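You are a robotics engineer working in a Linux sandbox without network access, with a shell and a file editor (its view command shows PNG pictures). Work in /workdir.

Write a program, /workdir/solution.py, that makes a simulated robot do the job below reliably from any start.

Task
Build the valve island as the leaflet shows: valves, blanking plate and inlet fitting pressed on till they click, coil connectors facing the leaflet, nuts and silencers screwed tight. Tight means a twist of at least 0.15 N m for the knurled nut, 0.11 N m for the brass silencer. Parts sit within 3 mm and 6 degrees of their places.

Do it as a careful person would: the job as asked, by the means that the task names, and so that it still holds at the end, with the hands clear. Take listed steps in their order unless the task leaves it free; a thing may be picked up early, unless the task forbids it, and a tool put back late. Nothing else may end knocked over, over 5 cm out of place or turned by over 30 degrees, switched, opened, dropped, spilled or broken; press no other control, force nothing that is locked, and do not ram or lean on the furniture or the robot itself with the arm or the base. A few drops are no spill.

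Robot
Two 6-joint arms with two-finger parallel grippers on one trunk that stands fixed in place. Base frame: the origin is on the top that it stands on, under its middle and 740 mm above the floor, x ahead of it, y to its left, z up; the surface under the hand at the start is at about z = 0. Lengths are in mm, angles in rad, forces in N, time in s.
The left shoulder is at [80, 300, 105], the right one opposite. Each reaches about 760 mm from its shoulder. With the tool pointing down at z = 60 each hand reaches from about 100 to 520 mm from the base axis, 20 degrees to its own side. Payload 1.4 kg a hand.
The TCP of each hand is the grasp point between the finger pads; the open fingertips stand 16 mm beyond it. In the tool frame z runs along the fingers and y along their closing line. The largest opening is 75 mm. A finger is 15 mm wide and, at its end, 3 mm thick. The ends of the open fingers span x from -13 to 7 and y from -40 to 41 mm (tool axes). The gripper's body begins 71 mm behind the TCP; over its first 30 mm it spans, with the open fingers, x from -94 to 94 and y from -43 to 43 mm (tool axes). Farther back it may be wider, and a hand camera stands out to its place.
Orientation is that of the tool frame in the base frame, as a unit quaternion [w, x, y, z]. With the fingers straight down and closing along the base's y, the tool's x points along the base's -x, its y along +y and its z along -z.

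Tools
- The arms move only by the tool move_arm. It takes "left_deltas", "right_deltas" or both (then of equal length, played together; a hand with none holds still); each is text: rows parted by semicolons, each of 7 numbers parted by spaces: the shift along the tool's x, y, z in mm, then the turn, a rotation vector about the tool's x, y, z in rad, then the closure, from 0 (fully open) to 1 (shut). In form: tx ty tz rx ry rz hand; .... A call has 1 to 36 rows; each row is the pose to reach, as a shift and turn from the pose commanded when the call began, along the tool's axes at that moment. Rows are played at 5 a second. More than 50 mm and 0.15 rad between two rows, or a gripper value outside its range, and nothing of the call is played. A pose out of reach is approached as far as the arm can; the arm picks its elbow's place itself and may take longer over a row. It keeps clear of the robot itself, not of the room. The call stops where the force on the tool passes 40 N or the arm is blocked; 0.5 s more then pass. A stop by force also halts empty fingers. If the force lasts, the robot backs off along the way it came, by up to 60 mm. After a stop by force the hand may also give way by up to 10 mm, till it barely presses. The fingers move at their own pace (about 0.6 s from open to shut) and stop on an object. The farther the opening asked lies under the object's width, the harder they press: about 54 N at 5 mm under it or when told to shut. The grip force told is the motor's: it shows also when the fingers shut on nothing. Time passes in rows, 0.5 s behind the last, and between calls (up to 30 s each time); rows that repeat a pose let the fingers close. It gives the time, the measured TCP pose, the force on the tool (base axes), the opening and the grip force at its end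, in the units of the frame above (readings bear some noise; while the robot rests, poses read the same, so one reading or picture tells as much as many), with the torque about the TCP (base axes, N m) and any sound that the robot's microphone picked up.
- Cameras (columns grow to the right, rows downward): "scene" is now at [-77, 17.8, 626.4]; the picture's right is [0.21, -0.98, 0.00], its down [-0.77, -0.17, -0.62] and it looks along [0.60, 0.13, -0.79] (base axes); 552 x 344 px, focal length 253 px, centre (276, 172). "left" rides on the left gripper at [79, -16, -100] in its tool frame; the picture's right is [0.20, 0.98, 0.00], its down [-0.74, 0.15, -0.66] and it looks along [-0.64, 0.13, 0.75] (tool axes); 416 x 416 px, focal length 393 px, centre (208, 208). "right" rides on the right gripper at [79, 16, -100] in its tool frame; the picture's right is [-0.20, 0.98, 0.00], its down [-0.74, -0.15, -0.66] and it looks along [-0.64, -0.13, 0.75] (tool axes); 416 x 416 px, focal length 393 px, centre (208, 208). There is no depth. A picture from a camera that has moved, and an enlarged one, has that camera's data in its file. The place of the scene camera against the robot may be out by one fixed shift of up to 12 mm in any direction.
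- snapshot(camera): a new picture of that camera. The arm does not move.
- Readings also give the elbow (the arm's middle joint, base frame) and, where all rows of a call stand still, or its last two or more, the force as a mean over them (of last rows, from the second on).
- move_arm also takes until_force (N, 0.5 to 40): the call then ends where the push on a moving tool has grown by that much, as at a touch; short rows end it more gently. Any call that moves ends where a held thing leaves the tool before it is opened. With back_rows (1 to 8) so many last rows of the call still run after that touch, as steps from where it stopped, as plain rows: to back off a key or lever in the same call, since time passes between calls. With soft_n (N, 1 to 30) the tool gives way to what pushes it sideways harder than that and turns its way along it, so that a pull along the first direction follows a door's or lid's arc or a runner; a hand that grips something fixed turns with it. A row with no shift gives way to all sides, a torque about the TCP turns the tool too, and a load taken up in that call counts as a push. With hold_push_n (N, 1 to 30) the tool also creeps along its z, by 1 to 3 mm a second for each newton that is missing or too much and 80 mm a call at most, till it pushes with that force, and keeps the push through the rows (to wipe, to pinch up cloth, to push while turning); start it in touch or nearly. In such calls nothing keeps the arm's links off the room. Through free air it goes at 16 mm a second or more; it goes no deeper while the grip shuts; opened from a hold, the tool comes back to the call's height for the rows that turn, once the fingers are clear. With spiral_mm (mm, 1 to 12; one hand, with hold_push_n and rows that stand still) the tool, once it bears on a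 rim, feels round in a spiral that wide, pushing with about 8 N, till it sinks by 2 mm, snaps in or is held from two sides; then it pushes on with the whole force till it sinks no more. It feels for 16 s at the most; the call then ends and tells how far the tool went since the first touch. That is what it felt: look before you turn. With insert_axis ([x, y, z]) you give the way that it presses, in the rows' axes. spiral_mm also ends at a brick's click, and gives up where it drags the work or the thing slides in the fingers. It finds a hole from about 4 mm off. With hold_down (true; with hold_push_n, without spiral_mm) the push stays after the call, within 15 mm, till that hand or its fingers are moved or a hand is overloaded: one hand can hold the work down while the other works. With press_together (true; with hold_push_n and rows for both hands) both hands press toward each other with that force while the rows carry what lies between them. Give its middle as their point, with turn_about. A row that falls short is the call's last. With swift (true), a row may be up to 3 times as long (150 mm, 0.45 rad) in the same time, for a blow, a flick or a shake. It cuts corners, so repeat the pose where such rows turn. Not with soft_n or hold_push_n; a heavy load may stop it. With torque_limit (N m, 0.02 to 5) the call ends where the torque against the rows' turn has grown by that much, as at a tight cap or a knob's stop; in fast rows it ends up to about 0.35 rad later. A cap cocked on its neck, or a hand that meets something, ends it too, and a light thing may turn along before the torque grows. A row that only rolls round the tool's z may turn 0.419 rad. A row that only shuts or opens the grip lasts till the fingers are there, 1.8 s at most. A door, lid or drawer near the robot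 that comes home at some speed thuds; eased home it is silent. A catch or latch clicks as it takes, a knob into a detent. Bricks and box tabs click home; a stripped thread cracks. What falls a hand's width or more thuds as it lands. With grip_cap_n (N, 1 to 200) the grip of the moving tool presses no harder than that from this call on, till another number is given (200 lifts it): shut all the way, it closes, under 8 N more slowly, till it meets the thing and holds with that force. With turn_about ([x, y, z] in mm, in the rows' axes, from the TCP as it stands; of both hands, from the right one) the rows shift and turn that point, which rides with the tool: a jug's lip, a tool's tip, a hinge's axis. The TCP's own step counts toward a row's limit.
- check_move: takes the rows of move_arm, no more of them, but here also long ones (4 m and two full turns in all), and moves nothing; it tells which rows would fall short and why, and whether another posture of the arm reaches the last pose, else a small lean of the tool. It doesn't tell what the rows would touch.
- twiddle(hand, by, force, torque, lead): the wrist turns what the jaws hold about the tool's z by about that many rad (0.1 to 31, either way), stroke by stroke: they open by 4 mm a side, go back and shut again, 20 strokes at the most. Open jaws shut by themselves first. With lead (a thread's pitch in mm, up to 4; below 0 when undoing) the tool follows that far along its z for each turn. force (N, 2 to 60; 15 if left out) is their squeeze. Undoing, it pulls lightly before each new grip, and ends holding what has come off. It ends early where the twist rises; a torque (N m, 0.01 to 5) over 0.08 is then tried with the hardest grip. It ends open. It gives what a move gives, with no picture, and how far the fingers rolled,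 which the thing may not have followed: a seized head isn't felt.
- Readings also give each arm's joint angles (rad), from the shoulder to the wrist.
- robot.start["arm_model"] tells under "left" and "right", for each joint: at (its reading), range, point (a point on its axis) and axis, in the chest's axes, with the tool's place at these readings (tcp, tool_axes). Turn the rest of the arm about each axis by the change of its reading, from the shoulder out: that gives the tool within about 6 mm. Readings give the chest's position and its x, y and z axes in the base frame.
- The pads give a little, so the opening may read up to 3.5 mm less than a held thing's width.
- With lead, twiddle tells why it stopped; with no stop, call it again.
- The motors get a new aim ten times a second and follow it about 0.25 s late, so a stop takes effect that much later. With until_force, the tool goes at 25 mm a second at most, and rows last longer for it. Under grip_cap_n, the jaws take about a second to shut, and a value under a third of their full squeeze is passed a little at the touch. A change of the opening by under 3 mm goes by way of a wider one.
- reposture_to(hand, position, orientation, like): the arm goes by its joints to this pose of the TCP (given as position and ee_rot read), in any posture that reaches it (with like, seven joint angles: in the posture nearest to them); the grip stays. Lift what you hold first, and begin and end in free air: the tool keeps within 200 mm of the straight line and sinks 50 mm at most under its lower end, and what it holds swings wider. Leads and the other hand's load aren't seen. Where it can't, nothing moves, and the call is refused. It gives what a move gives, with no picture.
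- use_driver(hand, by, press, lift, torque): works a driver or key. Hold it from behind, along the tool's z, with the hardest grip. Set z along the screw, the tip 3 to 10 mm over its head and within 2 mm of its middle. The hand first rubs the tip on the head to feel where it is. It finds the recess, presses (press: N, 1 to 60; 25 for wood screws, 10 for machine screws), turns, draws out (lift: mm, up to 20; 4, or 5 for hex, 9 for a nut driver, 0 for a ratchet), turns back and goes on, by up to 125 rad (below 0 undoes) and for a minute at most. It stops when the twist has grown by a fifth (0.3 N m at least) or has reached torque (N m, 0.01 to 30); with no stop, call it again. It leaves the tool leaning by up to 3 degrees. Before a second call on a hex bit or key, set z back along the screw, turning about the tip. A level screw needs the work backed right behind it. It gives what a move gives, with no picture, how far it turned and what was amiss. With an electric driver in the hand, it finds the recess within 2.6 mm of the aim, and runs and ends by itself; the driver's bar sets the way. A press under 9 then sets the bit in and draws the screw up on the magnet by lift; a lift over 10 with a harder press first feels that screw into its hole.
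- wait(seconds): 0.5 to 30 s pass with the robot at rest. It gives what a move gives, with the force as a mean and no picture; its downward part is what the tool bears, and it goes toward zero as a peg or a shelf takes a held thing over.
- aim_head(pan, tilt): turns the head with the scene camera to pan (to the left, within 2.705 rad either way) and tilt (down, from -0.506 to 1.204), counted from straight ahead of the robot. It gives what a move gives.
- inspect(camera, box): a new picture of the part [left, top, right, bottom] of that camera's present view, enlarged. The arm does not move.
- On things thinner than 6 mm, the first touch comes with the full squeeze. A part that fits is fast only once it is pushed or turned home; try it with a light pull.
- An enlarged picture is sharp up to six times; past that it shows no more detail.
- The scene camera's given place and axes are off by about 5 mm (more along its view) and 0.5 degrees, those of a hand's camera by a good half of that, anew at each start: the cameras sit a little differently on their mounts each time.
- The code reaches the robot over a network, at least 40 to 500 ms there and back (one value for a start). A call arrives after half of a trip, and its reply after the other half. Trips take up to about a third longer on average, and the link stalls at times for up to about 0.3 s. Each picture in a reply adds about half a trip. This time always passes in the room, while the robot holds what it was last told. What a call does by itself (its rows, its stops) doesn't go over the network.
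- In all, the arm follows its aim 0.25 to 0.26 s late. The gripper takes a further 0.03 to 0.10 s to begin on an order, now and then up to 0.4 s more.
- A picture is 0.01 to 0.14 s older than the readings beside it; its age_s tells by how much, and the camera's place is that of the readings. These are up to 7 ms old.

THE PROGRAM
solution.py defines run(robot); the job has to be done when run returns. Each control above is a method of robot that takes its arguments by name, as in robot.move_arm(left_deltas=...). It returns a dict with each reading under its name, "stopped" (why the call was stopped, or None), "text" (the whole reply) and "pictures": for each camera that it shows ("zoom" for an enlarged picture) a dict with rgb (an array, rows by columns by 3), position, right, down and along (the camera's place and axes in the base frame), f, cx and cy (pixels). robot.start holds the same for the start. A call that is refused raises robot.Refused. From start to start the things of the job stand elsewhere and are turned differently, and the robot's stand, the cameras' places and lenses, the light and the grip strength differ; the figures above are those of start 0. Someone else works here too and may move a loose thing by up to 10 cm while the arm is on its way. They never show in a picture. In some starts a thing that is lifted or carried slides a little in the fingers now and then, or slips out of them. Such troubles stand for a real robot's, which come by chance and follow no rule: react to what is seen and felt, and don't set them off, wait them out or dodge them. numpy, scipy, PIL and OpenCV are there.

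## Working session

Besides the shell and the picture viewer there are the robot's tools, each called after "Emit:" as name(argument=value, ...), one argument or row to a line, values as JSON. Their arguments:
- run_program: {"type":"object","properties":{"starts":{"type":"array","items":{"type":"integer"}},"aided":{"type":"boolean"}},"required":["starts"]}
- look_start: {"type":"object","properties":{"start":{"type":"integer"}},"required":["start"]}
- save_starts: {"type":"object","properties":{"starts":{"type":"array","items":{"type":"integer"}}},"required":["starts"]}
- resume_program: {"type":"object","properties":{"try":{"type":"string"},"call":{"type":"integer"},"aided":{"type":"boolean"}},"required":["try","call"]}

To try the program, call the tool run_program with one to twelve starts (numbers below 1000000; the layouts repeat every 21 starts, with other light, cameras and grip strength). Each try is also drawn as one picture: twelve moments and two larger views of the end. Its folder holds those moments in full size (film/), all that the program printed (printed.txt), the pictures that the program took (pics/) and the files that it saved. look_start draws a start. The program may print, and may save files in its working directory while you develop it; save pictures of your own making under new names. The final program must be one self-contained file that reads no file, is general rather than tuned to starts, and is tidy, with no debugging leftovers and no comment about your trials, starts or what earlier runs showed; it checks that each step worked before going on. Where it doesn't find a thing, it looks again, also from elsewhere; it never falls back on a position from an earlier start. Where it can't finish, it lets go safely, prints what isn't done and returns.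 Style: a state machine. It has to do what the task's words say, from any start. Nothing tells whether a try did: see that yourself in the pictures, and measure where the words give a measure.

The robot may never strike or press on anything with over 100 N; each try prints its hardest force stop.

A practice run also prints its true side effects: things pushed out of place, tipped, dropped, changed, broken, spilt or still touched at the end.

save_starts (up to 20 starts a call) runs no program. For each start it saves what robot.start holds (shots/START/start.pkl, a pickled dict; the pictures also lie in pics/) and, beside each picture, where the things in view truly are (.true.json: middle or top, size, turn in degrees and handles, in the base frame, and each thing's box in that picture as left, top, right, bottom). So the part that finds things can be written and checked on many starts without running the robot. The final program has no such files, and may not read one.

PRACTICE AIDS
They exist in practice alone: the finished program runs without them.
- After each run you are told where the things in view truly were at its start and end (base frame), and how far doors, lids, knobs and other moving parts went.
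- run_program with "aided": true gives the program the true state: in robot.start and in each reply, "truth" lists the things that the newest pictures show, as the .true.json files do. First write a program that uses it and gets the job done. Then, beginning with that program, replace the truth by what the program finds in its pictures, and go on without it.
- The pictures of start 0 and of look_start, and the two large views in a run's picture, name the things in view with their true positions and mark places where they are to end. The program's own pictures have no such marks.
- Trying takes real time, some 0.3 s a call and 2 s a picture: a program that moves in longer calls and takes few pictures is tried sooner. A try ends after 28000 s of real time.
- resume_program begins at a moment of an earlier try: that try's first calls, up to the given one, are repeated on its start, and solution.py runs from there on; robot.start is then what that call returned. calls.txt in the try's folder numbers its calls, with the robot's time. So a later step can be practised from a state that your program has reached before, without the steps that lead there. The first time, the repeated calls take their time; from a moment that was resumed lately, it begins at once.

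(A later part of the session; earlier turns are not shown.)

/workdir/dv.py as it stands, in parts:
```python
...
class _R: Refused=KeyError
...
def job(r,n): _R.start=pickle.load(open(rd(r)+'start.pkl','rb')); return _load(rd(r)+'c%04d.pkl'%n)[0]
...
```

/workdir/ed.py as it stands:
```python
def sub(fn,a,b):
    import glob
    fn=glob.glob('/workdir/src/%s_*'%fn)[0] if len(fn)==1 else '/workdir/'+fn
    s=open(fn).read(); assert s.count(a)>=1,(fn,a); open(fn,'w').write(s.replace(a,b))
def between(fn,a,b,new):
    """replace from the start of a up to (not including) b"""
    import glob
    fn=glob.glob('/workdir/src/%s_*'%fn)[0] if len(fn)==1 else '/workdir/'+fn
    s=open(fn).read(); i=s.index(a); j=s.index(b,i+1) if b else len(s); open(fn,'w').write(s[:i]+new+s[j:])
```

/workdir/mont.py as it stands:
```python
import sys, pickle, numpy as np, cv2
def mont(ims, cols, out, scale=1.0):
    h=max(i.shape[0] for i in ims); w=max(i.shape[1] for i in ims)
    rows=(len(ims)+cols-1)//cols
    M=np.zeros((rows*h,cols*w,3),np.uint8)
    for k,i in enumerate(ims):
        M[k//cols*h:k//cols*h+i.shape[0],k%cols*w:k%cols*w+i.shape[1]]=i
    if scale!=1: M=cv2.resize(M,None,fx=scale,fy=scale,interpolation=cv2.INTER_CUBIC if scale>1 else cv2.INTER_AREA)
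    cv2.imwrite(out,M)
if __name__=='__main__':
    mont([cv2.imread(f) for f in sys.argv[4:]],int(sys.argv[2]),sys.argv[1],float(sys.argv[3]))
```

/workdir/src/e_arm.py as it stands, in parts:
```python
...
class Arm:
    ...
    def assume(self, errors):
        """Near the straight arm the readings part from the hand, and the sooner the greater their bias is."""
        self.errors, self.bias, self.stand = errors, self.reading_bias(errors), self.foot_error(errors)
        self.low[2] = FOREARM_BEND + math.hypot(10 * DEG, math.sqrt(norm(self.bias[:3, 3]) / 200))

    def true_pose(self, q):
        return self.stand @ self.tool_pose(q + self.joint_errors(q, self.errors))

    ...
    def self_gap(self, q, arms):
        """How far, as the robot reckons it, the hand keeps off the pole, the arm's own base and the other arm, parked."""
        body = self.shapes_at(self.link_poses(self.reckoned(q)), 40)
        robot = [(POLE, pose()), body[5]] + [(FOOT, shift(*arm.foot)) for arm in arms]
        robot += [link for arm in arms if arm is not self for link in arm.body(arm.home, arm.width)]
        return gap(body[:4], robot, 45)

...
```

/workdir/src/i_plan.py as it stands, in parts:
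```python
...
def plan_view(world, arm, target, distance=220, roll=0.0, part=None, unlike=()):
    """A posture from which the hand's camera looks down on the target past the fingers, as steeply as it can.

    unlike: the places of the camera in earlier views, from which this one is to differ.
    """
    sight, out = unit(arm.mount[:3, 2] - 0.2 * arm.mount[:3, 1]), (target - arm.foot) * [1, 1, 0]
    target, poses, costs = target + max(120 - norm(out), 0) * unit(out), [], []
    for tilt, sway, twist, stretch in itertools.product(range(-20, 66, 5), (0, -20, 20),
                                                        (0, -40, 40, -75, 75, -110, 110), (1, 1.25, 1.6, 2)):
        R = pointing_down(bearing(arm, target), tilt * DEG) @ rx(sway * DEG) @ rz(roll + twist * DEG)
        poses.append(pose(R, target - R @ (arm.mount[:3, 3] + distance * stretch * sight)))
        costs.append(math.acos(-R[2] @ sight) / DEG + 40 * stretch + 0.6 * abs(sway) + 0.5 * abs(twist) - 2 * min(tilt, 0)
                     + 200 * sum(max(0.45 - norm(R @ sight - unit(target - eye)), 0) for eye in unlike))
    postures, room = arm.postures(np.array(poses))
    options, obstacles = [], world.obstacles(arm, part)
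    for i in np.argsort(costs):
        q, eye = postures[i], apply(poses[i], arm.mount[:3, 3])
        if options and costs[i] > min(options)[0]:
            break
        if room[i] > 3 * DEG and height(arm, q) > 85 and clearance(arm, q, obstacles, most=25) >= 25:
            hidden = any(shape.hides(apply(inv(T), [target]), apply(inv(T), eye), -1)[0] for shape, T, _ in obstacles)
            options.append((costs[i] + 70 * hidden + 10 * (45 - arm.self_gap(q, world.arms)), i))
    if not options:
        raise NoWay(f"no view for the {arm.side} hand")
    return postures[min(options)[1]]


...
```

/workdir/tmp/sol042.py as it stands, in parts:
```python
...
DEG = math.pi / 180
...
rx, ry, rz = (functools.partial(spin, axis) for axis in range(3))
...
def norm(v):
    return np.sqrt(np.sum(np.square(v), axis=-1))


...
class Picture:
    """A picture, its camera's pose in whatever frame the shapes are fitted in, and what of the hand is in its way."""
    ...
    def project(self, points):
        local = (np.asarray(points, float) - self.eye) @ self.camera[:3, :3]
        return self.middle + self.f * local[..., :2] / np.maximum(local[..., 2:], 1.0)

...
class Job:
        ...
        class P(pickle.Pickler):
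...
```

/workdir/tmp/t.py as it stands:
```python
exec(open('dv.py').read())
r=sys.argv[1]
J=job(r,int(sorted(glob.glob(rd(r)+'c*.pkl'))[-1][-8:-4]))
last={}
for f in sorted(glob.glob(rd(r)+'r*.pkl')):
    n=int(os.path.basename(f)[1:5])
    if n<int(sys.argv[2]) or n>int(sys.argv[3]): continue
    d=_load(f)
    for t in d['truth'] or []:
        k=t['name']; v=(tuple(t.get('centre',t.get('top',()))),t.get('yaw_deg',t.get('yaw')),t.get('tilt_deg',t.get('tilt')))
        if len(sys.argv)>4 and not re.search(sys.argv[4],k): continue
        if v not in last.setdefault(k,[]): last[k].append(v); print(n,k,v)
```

```bash
cd /workdir && ./py tmp/t.py 044_start142 1300 2100 plate | tail -12; ./lf 044_start142 1293 1700 '^load\|^settled\|^island\|^sight' | grep "plate" | cut -c1-420
```

```text
1348 blanking plate ((300.0, 298.0, 60.0), 45.0, 1)
1355 blanking plate ((295.0, 305.0, 58.0), 45.0, 3)
1363 blanking plate ((298.0, 300.0, 58.0), 45.0, 4)
1368 blanking plate ((297.0, 306.0, 60.0), 45.0, 4)
1375 blanking plate ((300.0, 300.0, 60.0), 45.0, 2)
1383 blanking plate ((293.0, 303.0, 61.0), 45.0, 3)
1399 blanking plate ((293.0, 303.0, 68.0), 45.0, 2)
1405 blanking plate ((295.0, 304.0, 59.0), 45.0, 3)
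1410 blanking plate ((292.0, 307.0, 58.0), 45.0, 3)
1418 blanking plate ((294.0, 308.0, 62.0), 46.0, 3)
1421 blanking plate ((293.0, 308.0, 62.0), 45.0, 4)
1437 blanking plate ((293.0, 306.0, 51.0), 45.0, 6)
== 1293 t2156 INSERT plate;dipped 1.56 [0.2 -0.3 5.6 -0.1 -0.2 0.1];dipped 1.49;dipped 1.18 [1.1 0.5 6.0 -1.9 0.4 0.2];dipped 1.20;dipped 1.65 [0.0 -0.4 5.5 -0.5 0.4 -0.3];dipped 1.45;dipped 0.13 [3.2 -3.8 7.1 -1.6 -0.3 -0.5];dipped 0.05;dipped -1.33 [3.0 -1.5 8.5 -2.0 -1.2 -0.4];dipped -2.29;dipped 0.54 [3.6 -1.5 6.6 -1.3 -0.7 0];dipped 0.08;dipped 1.15 [-0.5 -0.7 6.0 -1.5 -0.2 0.3];dipped 0.58;TROUBLE the plate doe
 1393 t2301 RECOVER plate
 1395 t2304 INSERT plate;dipped 3.07 [0.5 -0.9 4.1 -0.6 -0.6 0.3];dipped 2.76;dipped 3.96 [0.9 -0.3 3.2 -1.2 0.1 0.1]
 1427 t2346 SEAT plate;down [1.1 -1.1 3.6 -0.9 -0.5 0.1] ();pushed [1.0 0.7 3.6 -0.6 -0.9 0.3] ()
 1436 t2363 CHOOSE plate
 1436 t2363 VERIFY plate;seated 0.89 0.86 229 [0.1 -0.1 3.8 2.4 2.8 0.4]
 1438 t2363 PRESS plate;pressed [-0.6 1.4 5.7] False
 1451 t2390 VERIFY plate;seated 0.52 0.61 267 [-0.3 0.1 0.9 -2.6 -0.2 -0.9];seated 0.56 0.71 297 [-0.1 -0.1 3.3 -1.1 0.2 -2.5];seated 0.76 0.71 337 [-0.2 -0.1 2.0 -0.3 1.9 0.2]
 1464 t2403 PRESS plate;pressed [0.2 -0.4 4.4] False
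 1477 t2430 VERIFY plate;seated 0.50 0.59 265 [-0.3 0.1 0.8 -2.3 -0.1 -0.8];seated 0.54 0.67 297 [0 -0.1 3.1 -1.3 0.3 -2.5];seated 0.77 0.71 329 [-0.2 -0.1 2.1 -0.2 1.9 0.2]
 1490 t2442 PRESS plate;pressed [0.4 0.5 4.6] False
 1504 t2470 VERIFY plate;seated 0.61 0.62 270 [-0.1 0.1 2.8 -0.8 0.9 -2.0]
 1506 t2470 PRESS plate;pressed [-0.4 0.5 4.8] False
 1518 t2492 VERIFY plate;seated 0.52 0.63 266 [-0.2 0.1 0.8 -1.7 -0.7 -0.7];seated 0.56 0.69 298 [0 -0.1 3.0 -1.2 0.3 -2.5];seated 0.75 0.71 332 [-0.2 -0.1 2.1 -0.2 1.8 0.1]
 1531 t2504 PRESS plate;pressed [0.2 0.6 4.6] False
 1545 t2531 VERIFY plate;seated 0.57 0.65 267 [-0.2 0.1 0.7 -2.2 -0.2 -0.8];seated 0.55 0.66 299 [0.0 -0.1 3.0 -1.5 0.1 -2.6];seated 0.74 0.66 339 [-0.2 0 2.2 -0.1 1.8 0.1]
 1558 t2543 PRESS plate;pressed [-0.4 0.3 4.3] False
 1572 t2571 VERIFY plate;seated 0.52 0.59 265 [-0.2 0.1 1.0 -1.7 -0.3 -0.6];seated 0.54 0.54 303 [0.0 -0.1 3.1 -1.0 0.6 -2.3];seated 0.68 0.69 267 [0.0 0.0 2.0 0.8 0.8 0.2]
 1585 t2582 CHOOSE plate
```

```bash
cd /workdir && ./lf 044_start142 1900 2100 '^load\|^settled\|^island\|^sight' | cut -c1-300 | tail -50; ls runs/044_start142/r05* | head -20
```

```text
== 1906 t3129 SEAT coil on the green valve;down [-0.3 0.2 0.6 0.1 0.1 -0.2] ();pushed [-0.1 0.4 0.6 0.1 0.1 -0.2] ()
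 1911 t3141 CHOOSE coil on the green valve
 1911 t3141 VERIFY coil on the green valve;seated 0.79 0.80 265 [-0.2 0.0 -0.1 -0.6 -0.7 -0.9]
 1913 t3141 CHOOSE coil on the green valve
 1913 t3141 SEARCH coil on the yellow valve
 1994 t3250 PEER coil on the yellow valve;peer (coil) [82.6 -311.1 0.0] [560.0 290.0 0.0]
 1997 t3263 PEER coil on the yellow valve;peer (coil) [67.0 254.5 0.0] [170.0 -120.0 0.0]
 2002 t3274 PEER coil on the yellow valve;peer (coil) [116.2 360.7 0.0] [60.0 -160.0 0.0]
 2005 t3279 PEER coil on the yellow valve;peer (coil) [696.5 192.6 0.0] [-230.0 370.0 0.0]
 2008 t3286 PEER coil on the yellow valve;peer (coil) [179.5 495.3 0.0] [-80.0 -210.0 0.0]
 2011 t3293 PEER coil on the yellow valve;peer (coil) [125.3 -410.0 0.0] [600.0 390.0 0.0]
 2013 t3297 CALIBRATE coil on the yellow valve;swaying 9.05;finger fit (0.67 0.67);fingers [-5.0 2.3 -3.5 0 0 0.0];finger fit (0.88 0.88);fingers [0.4 0.8 -0.1 0.0 0 0];errors [-0.6 -0.6 -0.3 1.5 1.4 -1.5] [-15.3 -0.9 -4.2] [-0.2 -0.5 0.3 0 -0.1]
 2035 t3332 PEER coil on the yellow valve;peer (coil) [125.3 -410.0 0.0] [600.0 390.0 0.0]
 2041 t3350 PEER coil on the yellow valve;peer (coil) [61.2 -219.2 0.0] [510.0 210.0 0.0]
 2042 t3350 PEER coil on the yellow valve;peer (coil) [781.2 235.2 0.0] [-320.0 400.0 0.0]
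 2045 t3359 PEER coil on the yellow valve;peer (coil) [348.6 722.0 0.0] [-360.0 -250.0 0.0]
 2048 t3365 PEER coil on the yellow valve;peer (coil) [60.0 233.3 0.0] [190.0 -110.0 0.0]
 2053 t3374 PEER coil on the yellow valve;peer (coil) [434.3 411.1 0.0] [-200.0 30.0 0.0]
 2056 t3380 PEER coil on the yellow valve;peer (coil) [386.2 -147.7 0.0] [230.0 390.0 0.0]
 2061 t3389 PEER coil on the yellow valve;peer (coil) [87.9 346.5 0.0] [90.0 -170.0 0.0]
 2064 t3395 PEER coil on the yellow valve
 2064 t3395 CHOOSE coil on the yellow valve
 2064 t3395 EXAMINE coil on the yellow valve;examine coil ((0.56 [-1.6 3.7 0.0 0.0 0.0 1.7]))
 2067 t3401 CHOOSE coil on the yellow valve;stopped by hook;
runs/044_start142/r0504_locate.pkl
runs/044_start142/r0507_locate.pkl
runs/044_start142/r0514_load.pkl
runs/044_start142/r0519_load.pkl
runs/044_start142/r0526_examine.pkl
runs/044_start142/r0531_locate.pkl
runs/044_start142/r0535_locate.pkl
runs/044_start142/r0540_load.pkl
runs/044_start142/r0544_load.pkl
runs/044_start142/r0552_examine.pkl
runs/044_start142/r0556_locate.pkl
runs/044_start142/r0559_locate.pkl
runs/044_start142/r0564_load.pkl
runs/044_start142/r0569_sight.pkl
runs/044_start142/r0570_load.pkl
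runs/044_start142/r0571_island.pkl
runs/044_start142/r0578_load.pkl
runs/044_start142/r0579_island.pkl
runs/044_start142/r0587_load.pkl
runs/044_start142/r0588_island.pkl
```

```bash
cd /workdir && ./lf 044_start142 0 300 '^load\|^settled\|^island\|^sight\|^finger' | cut -c1-220 | head -40;  python3 mont.py tmp/a.png 4 0.9 runs/044_start142/o2005_peer.jpg runs/044_start142/o2064_peer.jpg runs/044_start142/o2067_examine.jpg $(ls runs/044_start142/o00*peer.jpg runs/044_start142/o01*peer.jpg| head -9)
```

```text
== 0 t0 FIND_MANIFOLD ;manifold (0.74 0.74 0.75 0.93 0.93 0.92);rack (0.98 0.42 0.35) [-100.1 124.8 0.0]
 8 t10 READ_LEAFLET ;leaflet True (blue red plate green yellow)
 10 t10 SURVEY 
 41 t73 CALIBRATE ;swaying 3.93;errors [0.7 -0.1 -0.1 3.3 1.5 0.0] [-2.6 -0.2 0.5] [0 -0.4 0.0 0.1 0.3]
 63 t109 SEARCH 
 101 t171 PEER ;peer (coil) [109.1 353.7 0.0] [70.0 -160.0 0.0]
 106 t181 PEER ;peer (coil) [172.4 488.2 0.0] [-70.0 -210.0 0.0]
 109 t188 PEER ;peer (coil) [67.0 240.4 0.0] [180.0 -110.0 0.0]
 112 t193 PEER ;peer (coil) [292.2 651.1 0.0] [-270.0 -240.0 0.0]
 115 t199 PEER ;peer (coil) [554.7 305.3 0.0] [-210.0 190.0 0.0]
 118 t206 PEER ;peer (coil) [696.4 206.7 0.0] [-240.0 360.0 0.0]
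 121 t213 PEER ;peer (coil) [89.7 -318.1 0.0] [560.0 300.0 0.0]
 124 t223 PEER ;peer (coil) [342.1 516.9 0.0] [-210.0 -110.0 0.0]
 127 t232 PEER ;peer (coil) [413.5 234.3 0.0] [-60.0 140.0 0.0]
 130 t238 PEER ;peer (coil) [434.3 396.9 0.0] [-190.0 40.0 0.0]
 133 t245 PEER 
 133 t245 CHOOSE ;hemmed in nut [-20.0 329.6 7.7]
 133 t245 EXAMINE silencer;examine nut ((0.50 [0.0 0 0 0 0 0.2]))
 136 t257 CHOOSE silencer;hemmed in nut [-20.0 329.5 7.7]
 136 t257 PUSH silencer;locate 0.93 [-3.0 0.7 3.8 -0.3 0.3 -3.3];push nut 48.00 [137.1 14.3 137.3 72.9 3.7 65.0] [-90.2 32.9 0.0] True;touch [10.0 -10.3 5.2];pushed along [-88.0 36.2 3.7]
 149 t300 CHOOSE silencer;hemmed in green [459.2 387.8 33.1]
 149 t300 EXAMINE silencer;examine green ((0.76 [-0.2 -1.1 0.4 0.1 0.0 0.4]))
 153 t314 CHOOSE silencer;hemmed in green [459.0 386.6 33.5]
 153 t314 FETCH green valve;fetch left green tilt 09 width 26.00 38.00 5.53 False;locate 0.87 [-0.5 -0.8 1.4 -0.1 -0.3 0];locate 0.81 [-0.2 -0.7 0 -0.2 0.0 -0.1]
 168 t341 SET_DOWN green valve;set down [-0.8 -0.4 0.9 -0.6 0 0.1]
 176 t359 EXAMINE green valve;examine green ((0.76 [-1.5 0.5 0.2 0.3 0.0 -0.4]))
 179 t362 CHOOSE green valve
 179 t362 EXAMINE silencer;examine silencer ((0.88 [1.8 1.2 0.1 -0.1 0.0 1.0]))
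 182 t370 CHOOSE silencer
 182 t370 FETCH silencer;fetch left silencer tilt -0.10 width 16 34 9.00 True;locate 0.92 [-0.8 -1.5 1.1 -0.2 -0.3 0.3];locate 0.95 [-0.3 -0.7 0.2 0.0 0.0 -0.3]
 195 t392 INSERT silencer;dipped 4.24 [0.4 0.2 4.8 -0.1 0.1 0]
 210 t418 SEAT silencer;first stroke 180.00 4.83
 215 t429 CHOOSE silencer
 215 t429 VERIFY silencer;seated 0.90 0.91 426 [0 0.0 4.2 0.1 -0.2 6.9]
 217 t429 SCREW silencer;strokes 210.00 0.00;stroke 0.06 15.60 [0.4 0.3 1.2 0 -0.3 1.3];stroke 0.03 15.70 [0.6 0.9 1.5 0.3 -0.4 1.2];stroke 0.06 15.60 [0.4 0.7 0.8 0.1 -0.3 1.1];stroke 0.04 15.60 [0.8 0.2 1.6 0 -0.4 0.9]
 249 t518 CHOOSE silencer
 249 t518 VERIFY silencer;seated 0.90 0.90 434 [0.1 0.0 0.6 0.1 0.1 -1.7]
 251 t518 CHOOSE silencer
 251 t518 EXAMINE silencer;examine silencer ((0.86 [7.4 3.9 0.2 0 0.0 -4.7]))
 254 t525 CHOOSE silencerls: cannot access 'runs/044_start142/o00*peer.jpg': No such file or directory
```

View /workdir/tmp/a.png

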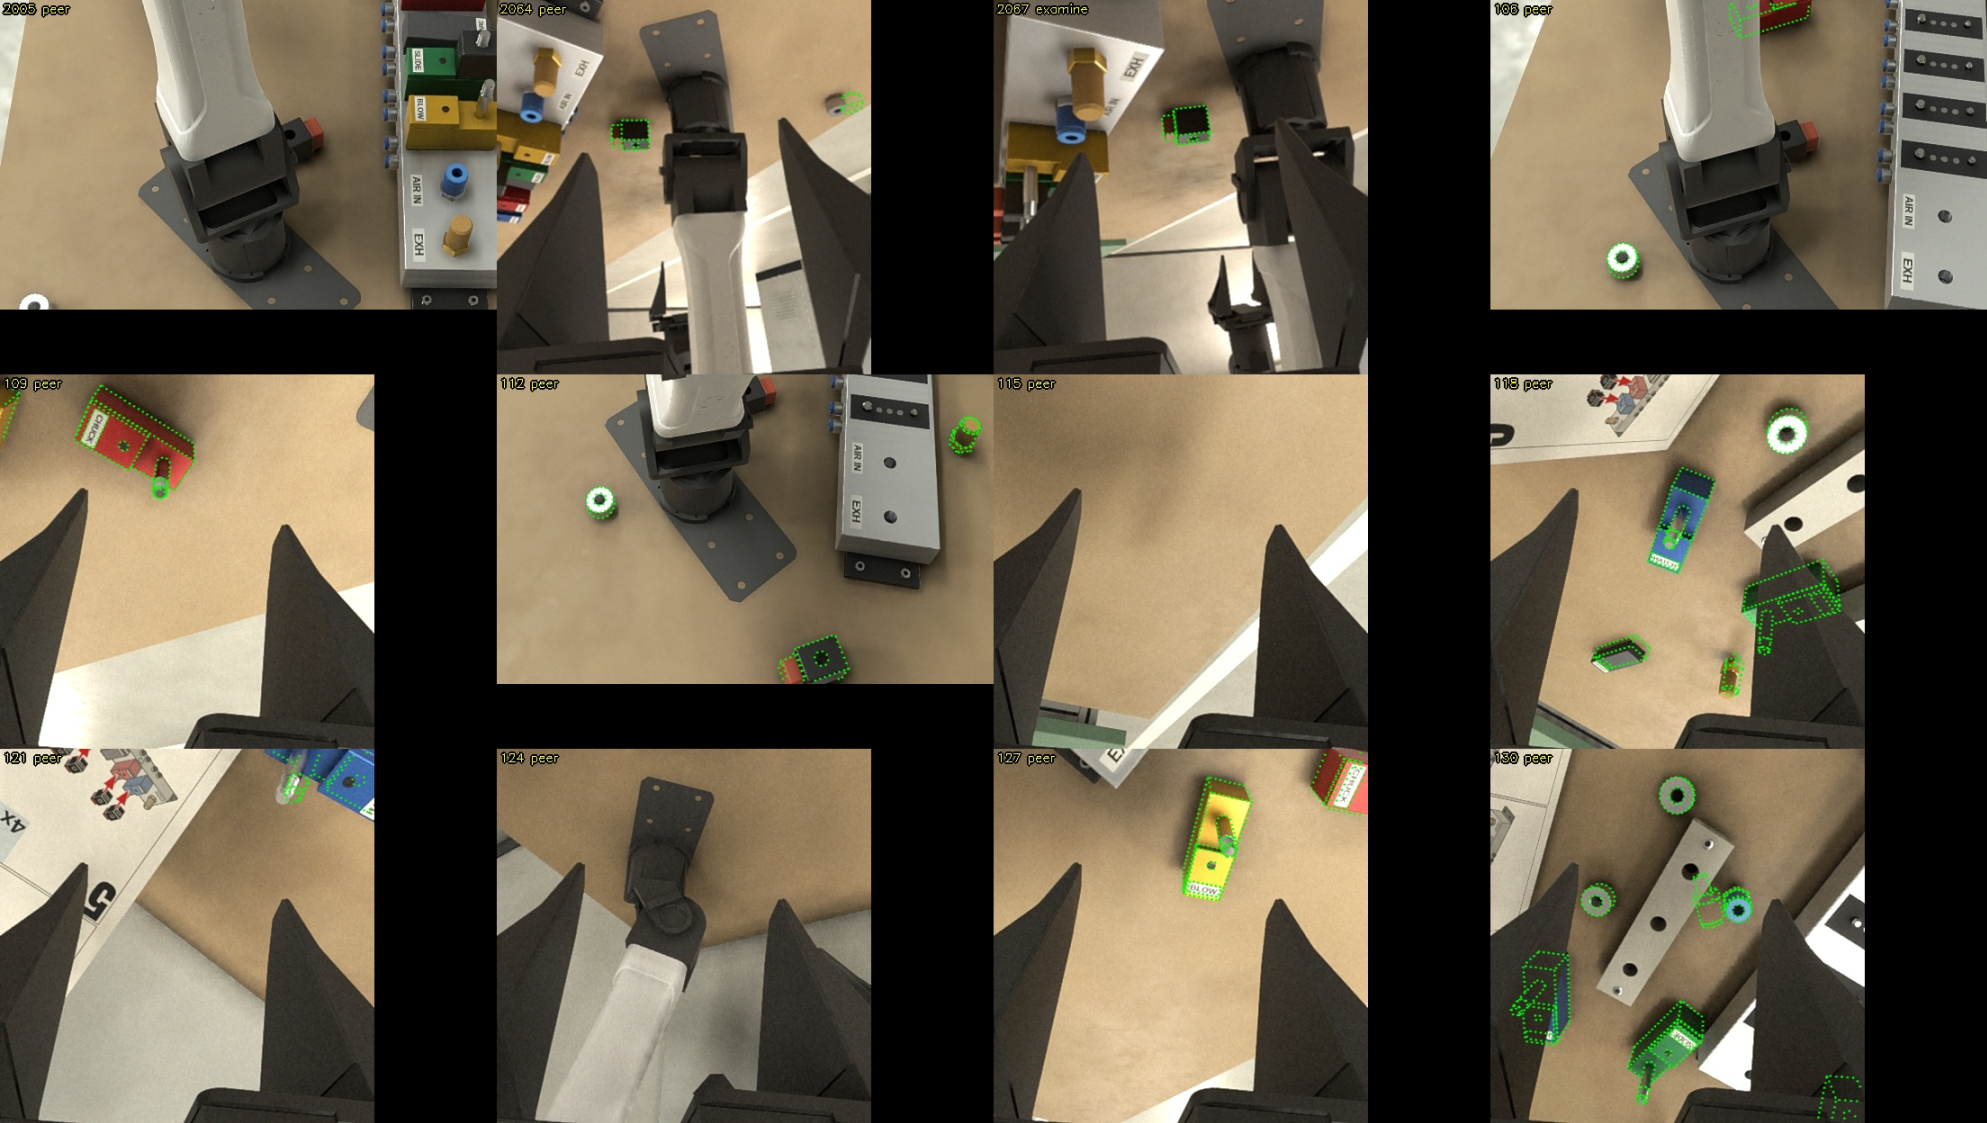

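```bash
cd /workdir && ./raw 044_start142 101 106 | cut -c1-260; cat > tmp/v.py <<'E'
exec(open("dv.py").read())
j=job("044_start142",101); W=j.world; a=j.arm
for t in ([109.1,353.7,0],[116.2,360.7,0],[87.9,346.5,0],[67,240,0],[149,335,14],[140,345,0],[130,380,0],[100,400,0]):
    t=np.array(t)
    try:
        q=plan_view(W,a,t); print(t,q/DEG,a.self_gap(q,W.arms))
    except NoWay as e: print(t,e)
E
./py tmp/v.py
```

```text
#103 10 t 178.5 F (0.5 -0.3 -0.3) M (0.03 -0.01 0.04) w 75.0 0.1 (137.2 544.9 142.4)
#104 aim_head 1 t 181.9 F (0.4 -0.6 -1.1) M (0.02 -0.02 0.04) w 75.0 0.0 (137.0 545.0 142.6)
== 106 t181 PEER  | cpu 53 MB 111
peer (coil) [172.4 488.2 0.0] [-70.0 -210.0 0.0]
[109.1 353.7   0. ] no view for the left hand
[116.2 360.7   0. ] no view for the left hand
[ 87.9 346.5   0. ] no view for the left hand
[ 67 240   0] no view for the left hand
[149 335  14] [ 50.02  -9.09 124.38  80.48  10.81 -45.63] 33.14695884391534
[140 345   0] no view for the left hand
[130 380   0] no view for the left hand
[100 400   0] no view for the left hand
```

```bash
cd /workdir && cat > tmp/v.py <<'E'
exec(open("dv.py").read())
j=job("044_start142",101); W=j.world; a=j.arm
for e4 in (-7,-3,0,3,6):
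  e=a.errors.copy(); e[3]=e4*DEG; a.assume(e)
  out=[]
  for r in (120,130,140,150,160,180):
    t=a.foot+r*rz(45*DEG)[:,0]
    try:
        q=plan_view(W,a,t); cam=a.true_pose(q)@a.mount; P=Picture(_R.start["pictures"]["left"],cam)
        out.append(f"{r}: roll {q[5]/DEG:.0f} gap {a.self_gap(q,W.arms):.0f} px {P.project(a.foot+90*rz(45*DEG)[:,0]).round()}")
    except NoWay as e: out.append(f"{r}: none")
  print(e4,"; ".join(out))
E
./py tmp/v.py
```

```text
-7 120: none; 130: none; 140: none; 150: roll -84 gap 34 px [297. 132.]; 160: roll -84 gap 42 px [312. 133.]; 180: roll -41 gap 45 px [345. 126.]
-3 120: none; 130: none; 140: roll -85 gap 28 px [281. 132.]; 150: roll -83 gap 45 px [296. 128.]; 160: roll -82 gap 45 px [312. 128.]; 180: roll -47 gap 45 px [327.  46.]
0 120: none; 130: none; 140: roll -114 gap 45 px [266. 161.]; 150: roll -82 gap 45 px [296. 124.]; 160: roll -81 gap 45 px [310. 124.]; 180: roll -47 gap 45 px [327.  46.]
3 120: none; 130: none; 140: roll -82 gap 45 px [281. 125.]; 150: roll -82 gap 45 px [296. 124.]; 160: roll -81 gap 45 px [310. 124.]; 180: roll -47 gap 45 px [327.  46.]
6 120: none; 130: none; 140: roll -82 gap 45 px [281. 125.]; 150: roll -82 gap 45 px [296. 124.]; 160: roll -81 gap 45 px [310. 124.]; 180: roll -47 gap 45 px [327.  46.]
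```

```bash
cd /workdir && cat > tmp/e.py <<'E'
from ed import *
sub("i", "max(120 - norm(out), 0)", "max(155 - norm(out), 0)")
E
./py tmp/e.py; ./py tmp/t.py 044_start128 0 1600 nut | awk '{print}' | grep -v ", 1[01][0-9].0), " | head -50;  ./lf 044_start128 60 260 '^load\|^settled\|^island\|^sight\|^finger' | cut -c1-220 | head -40
```

```text
35 knurled nut ((331.0, -62.0, 8.0), -52.0, 0)
35 knurled nut ((274.0, -280.0, 8.0), 128.0, 0)
35 knurled nut ((556.0, -502.0, 8.0), 42.0, 0)
36 knurled nut ((446.0, -177.0, 8.0), 106.0, 0)
1046 knurled nut ((274.0, -280.0, 33.0), 128.0, 0)
1050 knurled nut ((276.0, -52.0, 125.0), 143.0, 1)
1280 knurled nut ((333.0, -64.0, 45.0), -54.0, 0)
1286 knurled nut ((173.0, 54.0, 20.0), -83.0, 3)
1294 knurled nut ((170.0, 55.0, 8.0), -84.0, 0)
1359 knurled nut ((170.0, 55.0, 30.0), -84.0, 0)
1363 knurled nut ((310.0, -85.0, 122.0), 36.0, 1)
1470 knurled nut ((557.0, -501.0, 28.0), 42.0, 0)
1474 knurled nut ((375.0, -154.0, 126.0), 146.0, 2)
1480 knurled nut ((376.0, -152.0, 120.0), 146.0, 1)
== 68 t83 SEARCH ;confirm nut 0.15 [328.1 -72.2 7.8] 0.75 16;confirm nut 0.14 [443.7 -188.1 7.7] 0.78 18;confirm nut 0.16 [443.7 -188.1 7.7] 0.78 18
 115 t145 PEER ;peer (nut) [328.1 -72.2 7.8] [-72.0 50.0 7.8]
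 118 t150 PEER ;peer (nut) [443.7 -188.1 7.7] [91.6 51.0 7.7]
 121 t154 PEER 
 121 t154 CHOOSE ;hemmed in nut [327.0 -70.2 7.8]
 121 t154 EXAMINE silencer;confirm nut 0.14 [328.4 -70.7 7.8] 0.90 69;examine nut ((0.14 [1.4 -0.5 0.0 0 0 -0.1]))
 125 t161 CHOOSE silencer;hemmed in nut [328.4 -70.7 7.8]
 125 t161 FETCH nut on the blue valve;fetch right nut tilt 0.00 width 22 34 3.98 False;locate 1.00 [-0.8 -1.6 -0.9 0 0.0 0];TROUBLE the nut lies the other way up
 130 t169 RECOVER nut on the blue valve
 132 t173 EXAMINE nut on the blue valve;confirm nut 0.35 [328.3 -71.3 7.8] 0.41 268;examine nut ((0.35 [0.7 1.1 0.9 0.0 0 0.3]));stray nut 130 ((0.72 [328.2 -72.3 8.2] 2.60));stray nut 25 ((0.36 [328.2 -73.2 14.2] 32.98)
 158 t221 CHOOSE nut on the blue valve;hemmed in nut [328.3 -71.3 7.8];hemmed in nut [444.5 -188.0 7.7]
 158 t221 EXAMINE silencer;confirm nut 0.42 [444.1 -188.2 7.7] 0.78 147;examine nut ((0.42 [-0.7 0.1 0.4 0.1 0 1.6]))
 162 t258 CHOOSE silencer;hemmed in nut [443.8 -188.0 8.1]
 162 t258 FETCH nut on the blue valve;fetch right nut tilt 09 width 22 34 4.12 False;locate 0.83 [-1.5 -0.1 -1.0 0.0 0.0 -0.8];TROUBLE the nut lies the other way up
 167 t267 RECOVER nut on the blue valve
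 169 t271 EXAMINE nut on the blue valve;confirm nut 0.34 [443.9 -188.2 7.8] 0.32 239;examine nut ((0.34 [1.6 0 0.7 -0.1 0.0 -0.2]));stray nut 130 ((0.65 [443.6 -186.5 7.9] 17.65));stray nut 25 ((0.83 [442.0 -188.0 9.5] 1
 195 t318 CHOOSE nut on the blue valve;hemmed in coil [494.5 -229.5 14.0]
 195 t318 EXAMINE silencer;examine coil ((0.83 [54.1 60.5 -0.2 -0.2 0.1 117.1]) (0.42 [-0.8 -0.1 0 0.0 0.0 0.8]))
 198 t327 CHOOSE silencer;hemmed in coil [493.6 -229.6 13.9]
 198 t327 FETCH coil on the blue valve;fetch right coil tilt -10.09 width 24 29.00 1.87 False;locate 0.76 [2.1 0.3 -1.7 -0.5 -1.3 -0.4]
 216 t354 SET_DOWN coil on the blue valve;set down [-1.2 1.7 -1.1 0.6 0.7 0.4]
 225 t369 EXAMINE coil on the blue valve;examine coil ((0.75 [-0.9 0.4 -0.2 0 -0.1 1.1]))
 228 t373 CHOOSE coil on the blue valve;hemmed in coil [548.5 -169.1 13.8]
 228 t373 EXAMINE silencer;examine coil ((0.94 [1.4 -0.4 -0.3 0.0 0 0.6]))
 231 t378 CHOOSE silencer;hemmed in coil [550.0 -169.5 13.5]
 231 t378 FETCH coil on the blue valve;fetch right coil tilt -30.19 width 44 62 9.00 False;locate 0.90 [-0.2 0.9 -0.7 0.0 0.9 -1.2];locate 0.83 [-0.9 1.1 0.7 0.2 -0.3 0.1]
 247 t400 SET_DOWN coil on the blue valve;set down [-1.3 0.2 0.8 0.3 0.5 0.3]
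 255 t415 EXAMINE coil on the blue valve;examine coil ((0.76 [27.2 86.0 -0.3 -1.3 1.1 -148.1]) (0.91 [-0.5 0.7 -0.5 -0.1 -0.1 -0.4]))
 258 t417 CHOOSE coil on the blue valve
 258 t417 EXAMINE silencer;confirm nut 0.37 [269.8 -289.9 7.7] 0.90 141;examine silencer ((0.85 [-1.4 0.7 0.0 0 0 3.4]));
```

```bash
cd /workdir && ./lf 044_start128 1140 1260 '^settled\|^island\|^sight\|^finger' | cut -c1-330 | head -40; ./lf 044_start128 1500 1560 '^settled\|^island\|^sight\|^finger' | cut -c1-220
```

```text
== 1141 t1800 CHOOSE nut on the blue valve
 1141 t1800 VERIFY blue valve;seated 0.92 0.92 299 [-0.1 0 0.2 0.5 -0.2 -1.1]
 1147 t1804 PRESS blue valve;  !1154 heard: snap;pressed [-1.0 0.0 1.2] True
 1156 t1822 VERIFY blue valve;seated 0.81 0.79 413 [-0.1 0.2 -0.4 -0.1 -0.4 -1.2]
 1158 t1822 CHOOSE blue valve
 1158 t1822 VERIFY nut on the blue valve;seated 0.94 0.92 249 [0.1 -0.2 -0.4 0.3 0.7 2.9]
 1160 t1822 CHOOSE nut on the blue valve
 1162 t1834 FETCH nut on the red valve;fetch left nut tilt -50.00 width 22 40 3.16 False;locate 0.29 [11.5 -10.1 -2.8 0.3 -0.4 -0.7];TROUBLE the nut is not where it was
 1167 t1844 RECOVER nut on the red valve
 1169 t1849 EXAMINE nut on the red valve;confirm nut 0.22 [325.7 -74.4 7.8] 0.28 218;examine nut ((0.22 [-2.6 -3.2 0.0 0 0.0 0.5]));stray nut 130 ((0.77 [328.1 -72.4 7.7] 2.33));stray nut 25 ((0.88 [328.2 -72.3 7.3] 0.06))
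 1195 t1902 CHOOSE nut on the red valve
 1197 t1914 FETCH nut on the red valve;fetch right nut tilt 9.96 width 22 30 1.92 True;  !1200 stopped in row 24 (right hand): the force on the tool passed its limit at 40 N (the readings;TROUBLE the right arm was stopped: stopped in row 24 (right hand): the force on the tool passed its 
 1200 t1921 RECOVER nut on the red valve
 1202 t1924 EXAMINE nut on the red valve;stray nut 25 ((0.89 [327.9 -72.2 7.0] 1.31))
 1216 t1945 CHOOSE nut on the red valve
 1218 t1961 FETCH nut on the red valve;fetch left nut tilt 21.12 width 22 30 3.27 False;locate 0.88 [1.1 3.8 0.7 -0.1 -0.3 0.1];load astray 0.34;load 0.29 [-3.2 -1.1 0.5 0.1 0.4 0.3] 21.20;TROUBLE the nut is not held as it should be;
== 1537 t2544 CHOOSE nut on the green valve
 1537 t2544 VERIFY nut on the green valve;seated 0.98 0.91 255 [0.0 -0.2 0.8 0.0 0.3 -3.0]
 1539 t2544 CHOOSE nut on the green valve;TROUBLE the nut can't be got at
 1539 t2544 RECOVER nut on the yellow valve
 1540 t2576 EXAMINE nut on the yellow valve;stray nut 25 ((0.92 [442.9 -188.1 7.4] 0.80))
 1553 t2597 CHOOSE nut on the yellow valve;TROUBLE the nut can't be got at
 1553 t2597 RECOVER nut on the yellow valve
 1554 t2629 EXAMINE nut on the yellow valve;stray nut 25 ((0.92 [443.0 -188.3 7.2] 0.83));
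```

```bash
cd /workdir && for d in runs/04[0124]_*; do awk -v d=${d#runs/} '/^==/{n=$2;k=$5} /^way up/{ if ($4>0.13) printf "%s %s %s %s %s; ", d,n,k,$3,$4}' $d/log.txt; done 2>/dev/null; ./raw 044_start128 1197 1202 | cut -c1-300;  python3 mont.py tmp/a.png 4 1 runs/044_start128/o0130_locate.jpg runs/044_start128/o0167_locate.jpg runs/044_start128/o1167_locate.jpg runs/044_start128/o12[23]*_lo*.jpg
```

```text
042_start127 86 nut 0.00 0.19; 042_start128 122 nut 0.00 0.19; 042_start128 785 coil 0.01 0.64; 042_start128 978 coil 0.01 0.65; 042_start131 1370 nut 0.46 0.19; 042_start137 935 nut 0.00 0.15; 042_start140 1682 nut 0.00 0.39; 042_start141 693 coil 0.02 0.80; 042_start145 86 silencer 0.51 0.27; 044_start128 125 nut 0.00 0.33; 044_start128 162 nut 0.00 0.34; 044_start145 66 nut 0.00 0.16; 044_start156 1138 nut 0.45 0.22; 044_start185 1154 nut 0.46 0.20; #1197 18 t 1914.0 F (0.8 0.2 0.5) M (0.01 0.01 0.0) w 74.7 0.0 (212.6 295.2 137.5)
== 1197 t1914 FETCH nut on the coil on the red valve | cpu 235 MB 254
fetch right nut tilt 9.96 width 22 30 1.92 True
#1198 1 t 1915.0 F (-0.3 -0.9 0.6) M (0.01 0.0 0.04) w 30.0 0.0 (166.1 -550.7 134.4)
#1200 25 t 1921.3 F (0.3 0.2 3.7) M (-0.07 -0.02 0.06) w 29.9 0.0 (336.2 -67.4 111.0)
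!1200 stopped in row 24 (right hand): the force on the tool passed its limit at 40 N (the readings are from after the stop); the c
TROUBLE the right arm was stopped: stopped in row 24 (right hand): the force on the tool passed its limit at 40 N (the readings ar
== 1200 t1921 RECOVER nut on the coil on the red valve | cpu 236 MB 254
#1201 reposture_to 1 t 1922.3 F (-0.3 0.0 2.2) M (-0.04 -0.08 0.0) w 30.0 0.1 (335.9 -67.2 111.2)
#1202 6 t 1924.2 F (-0.4 0.2 -1.1) M (0.0 -0.02 0.0) w 30.0 0.0 (336.4 -68.1 137.1)
== 1202 t1924 EXAMINE nut on the coil on the red valve | cpu 236 MB 254
```

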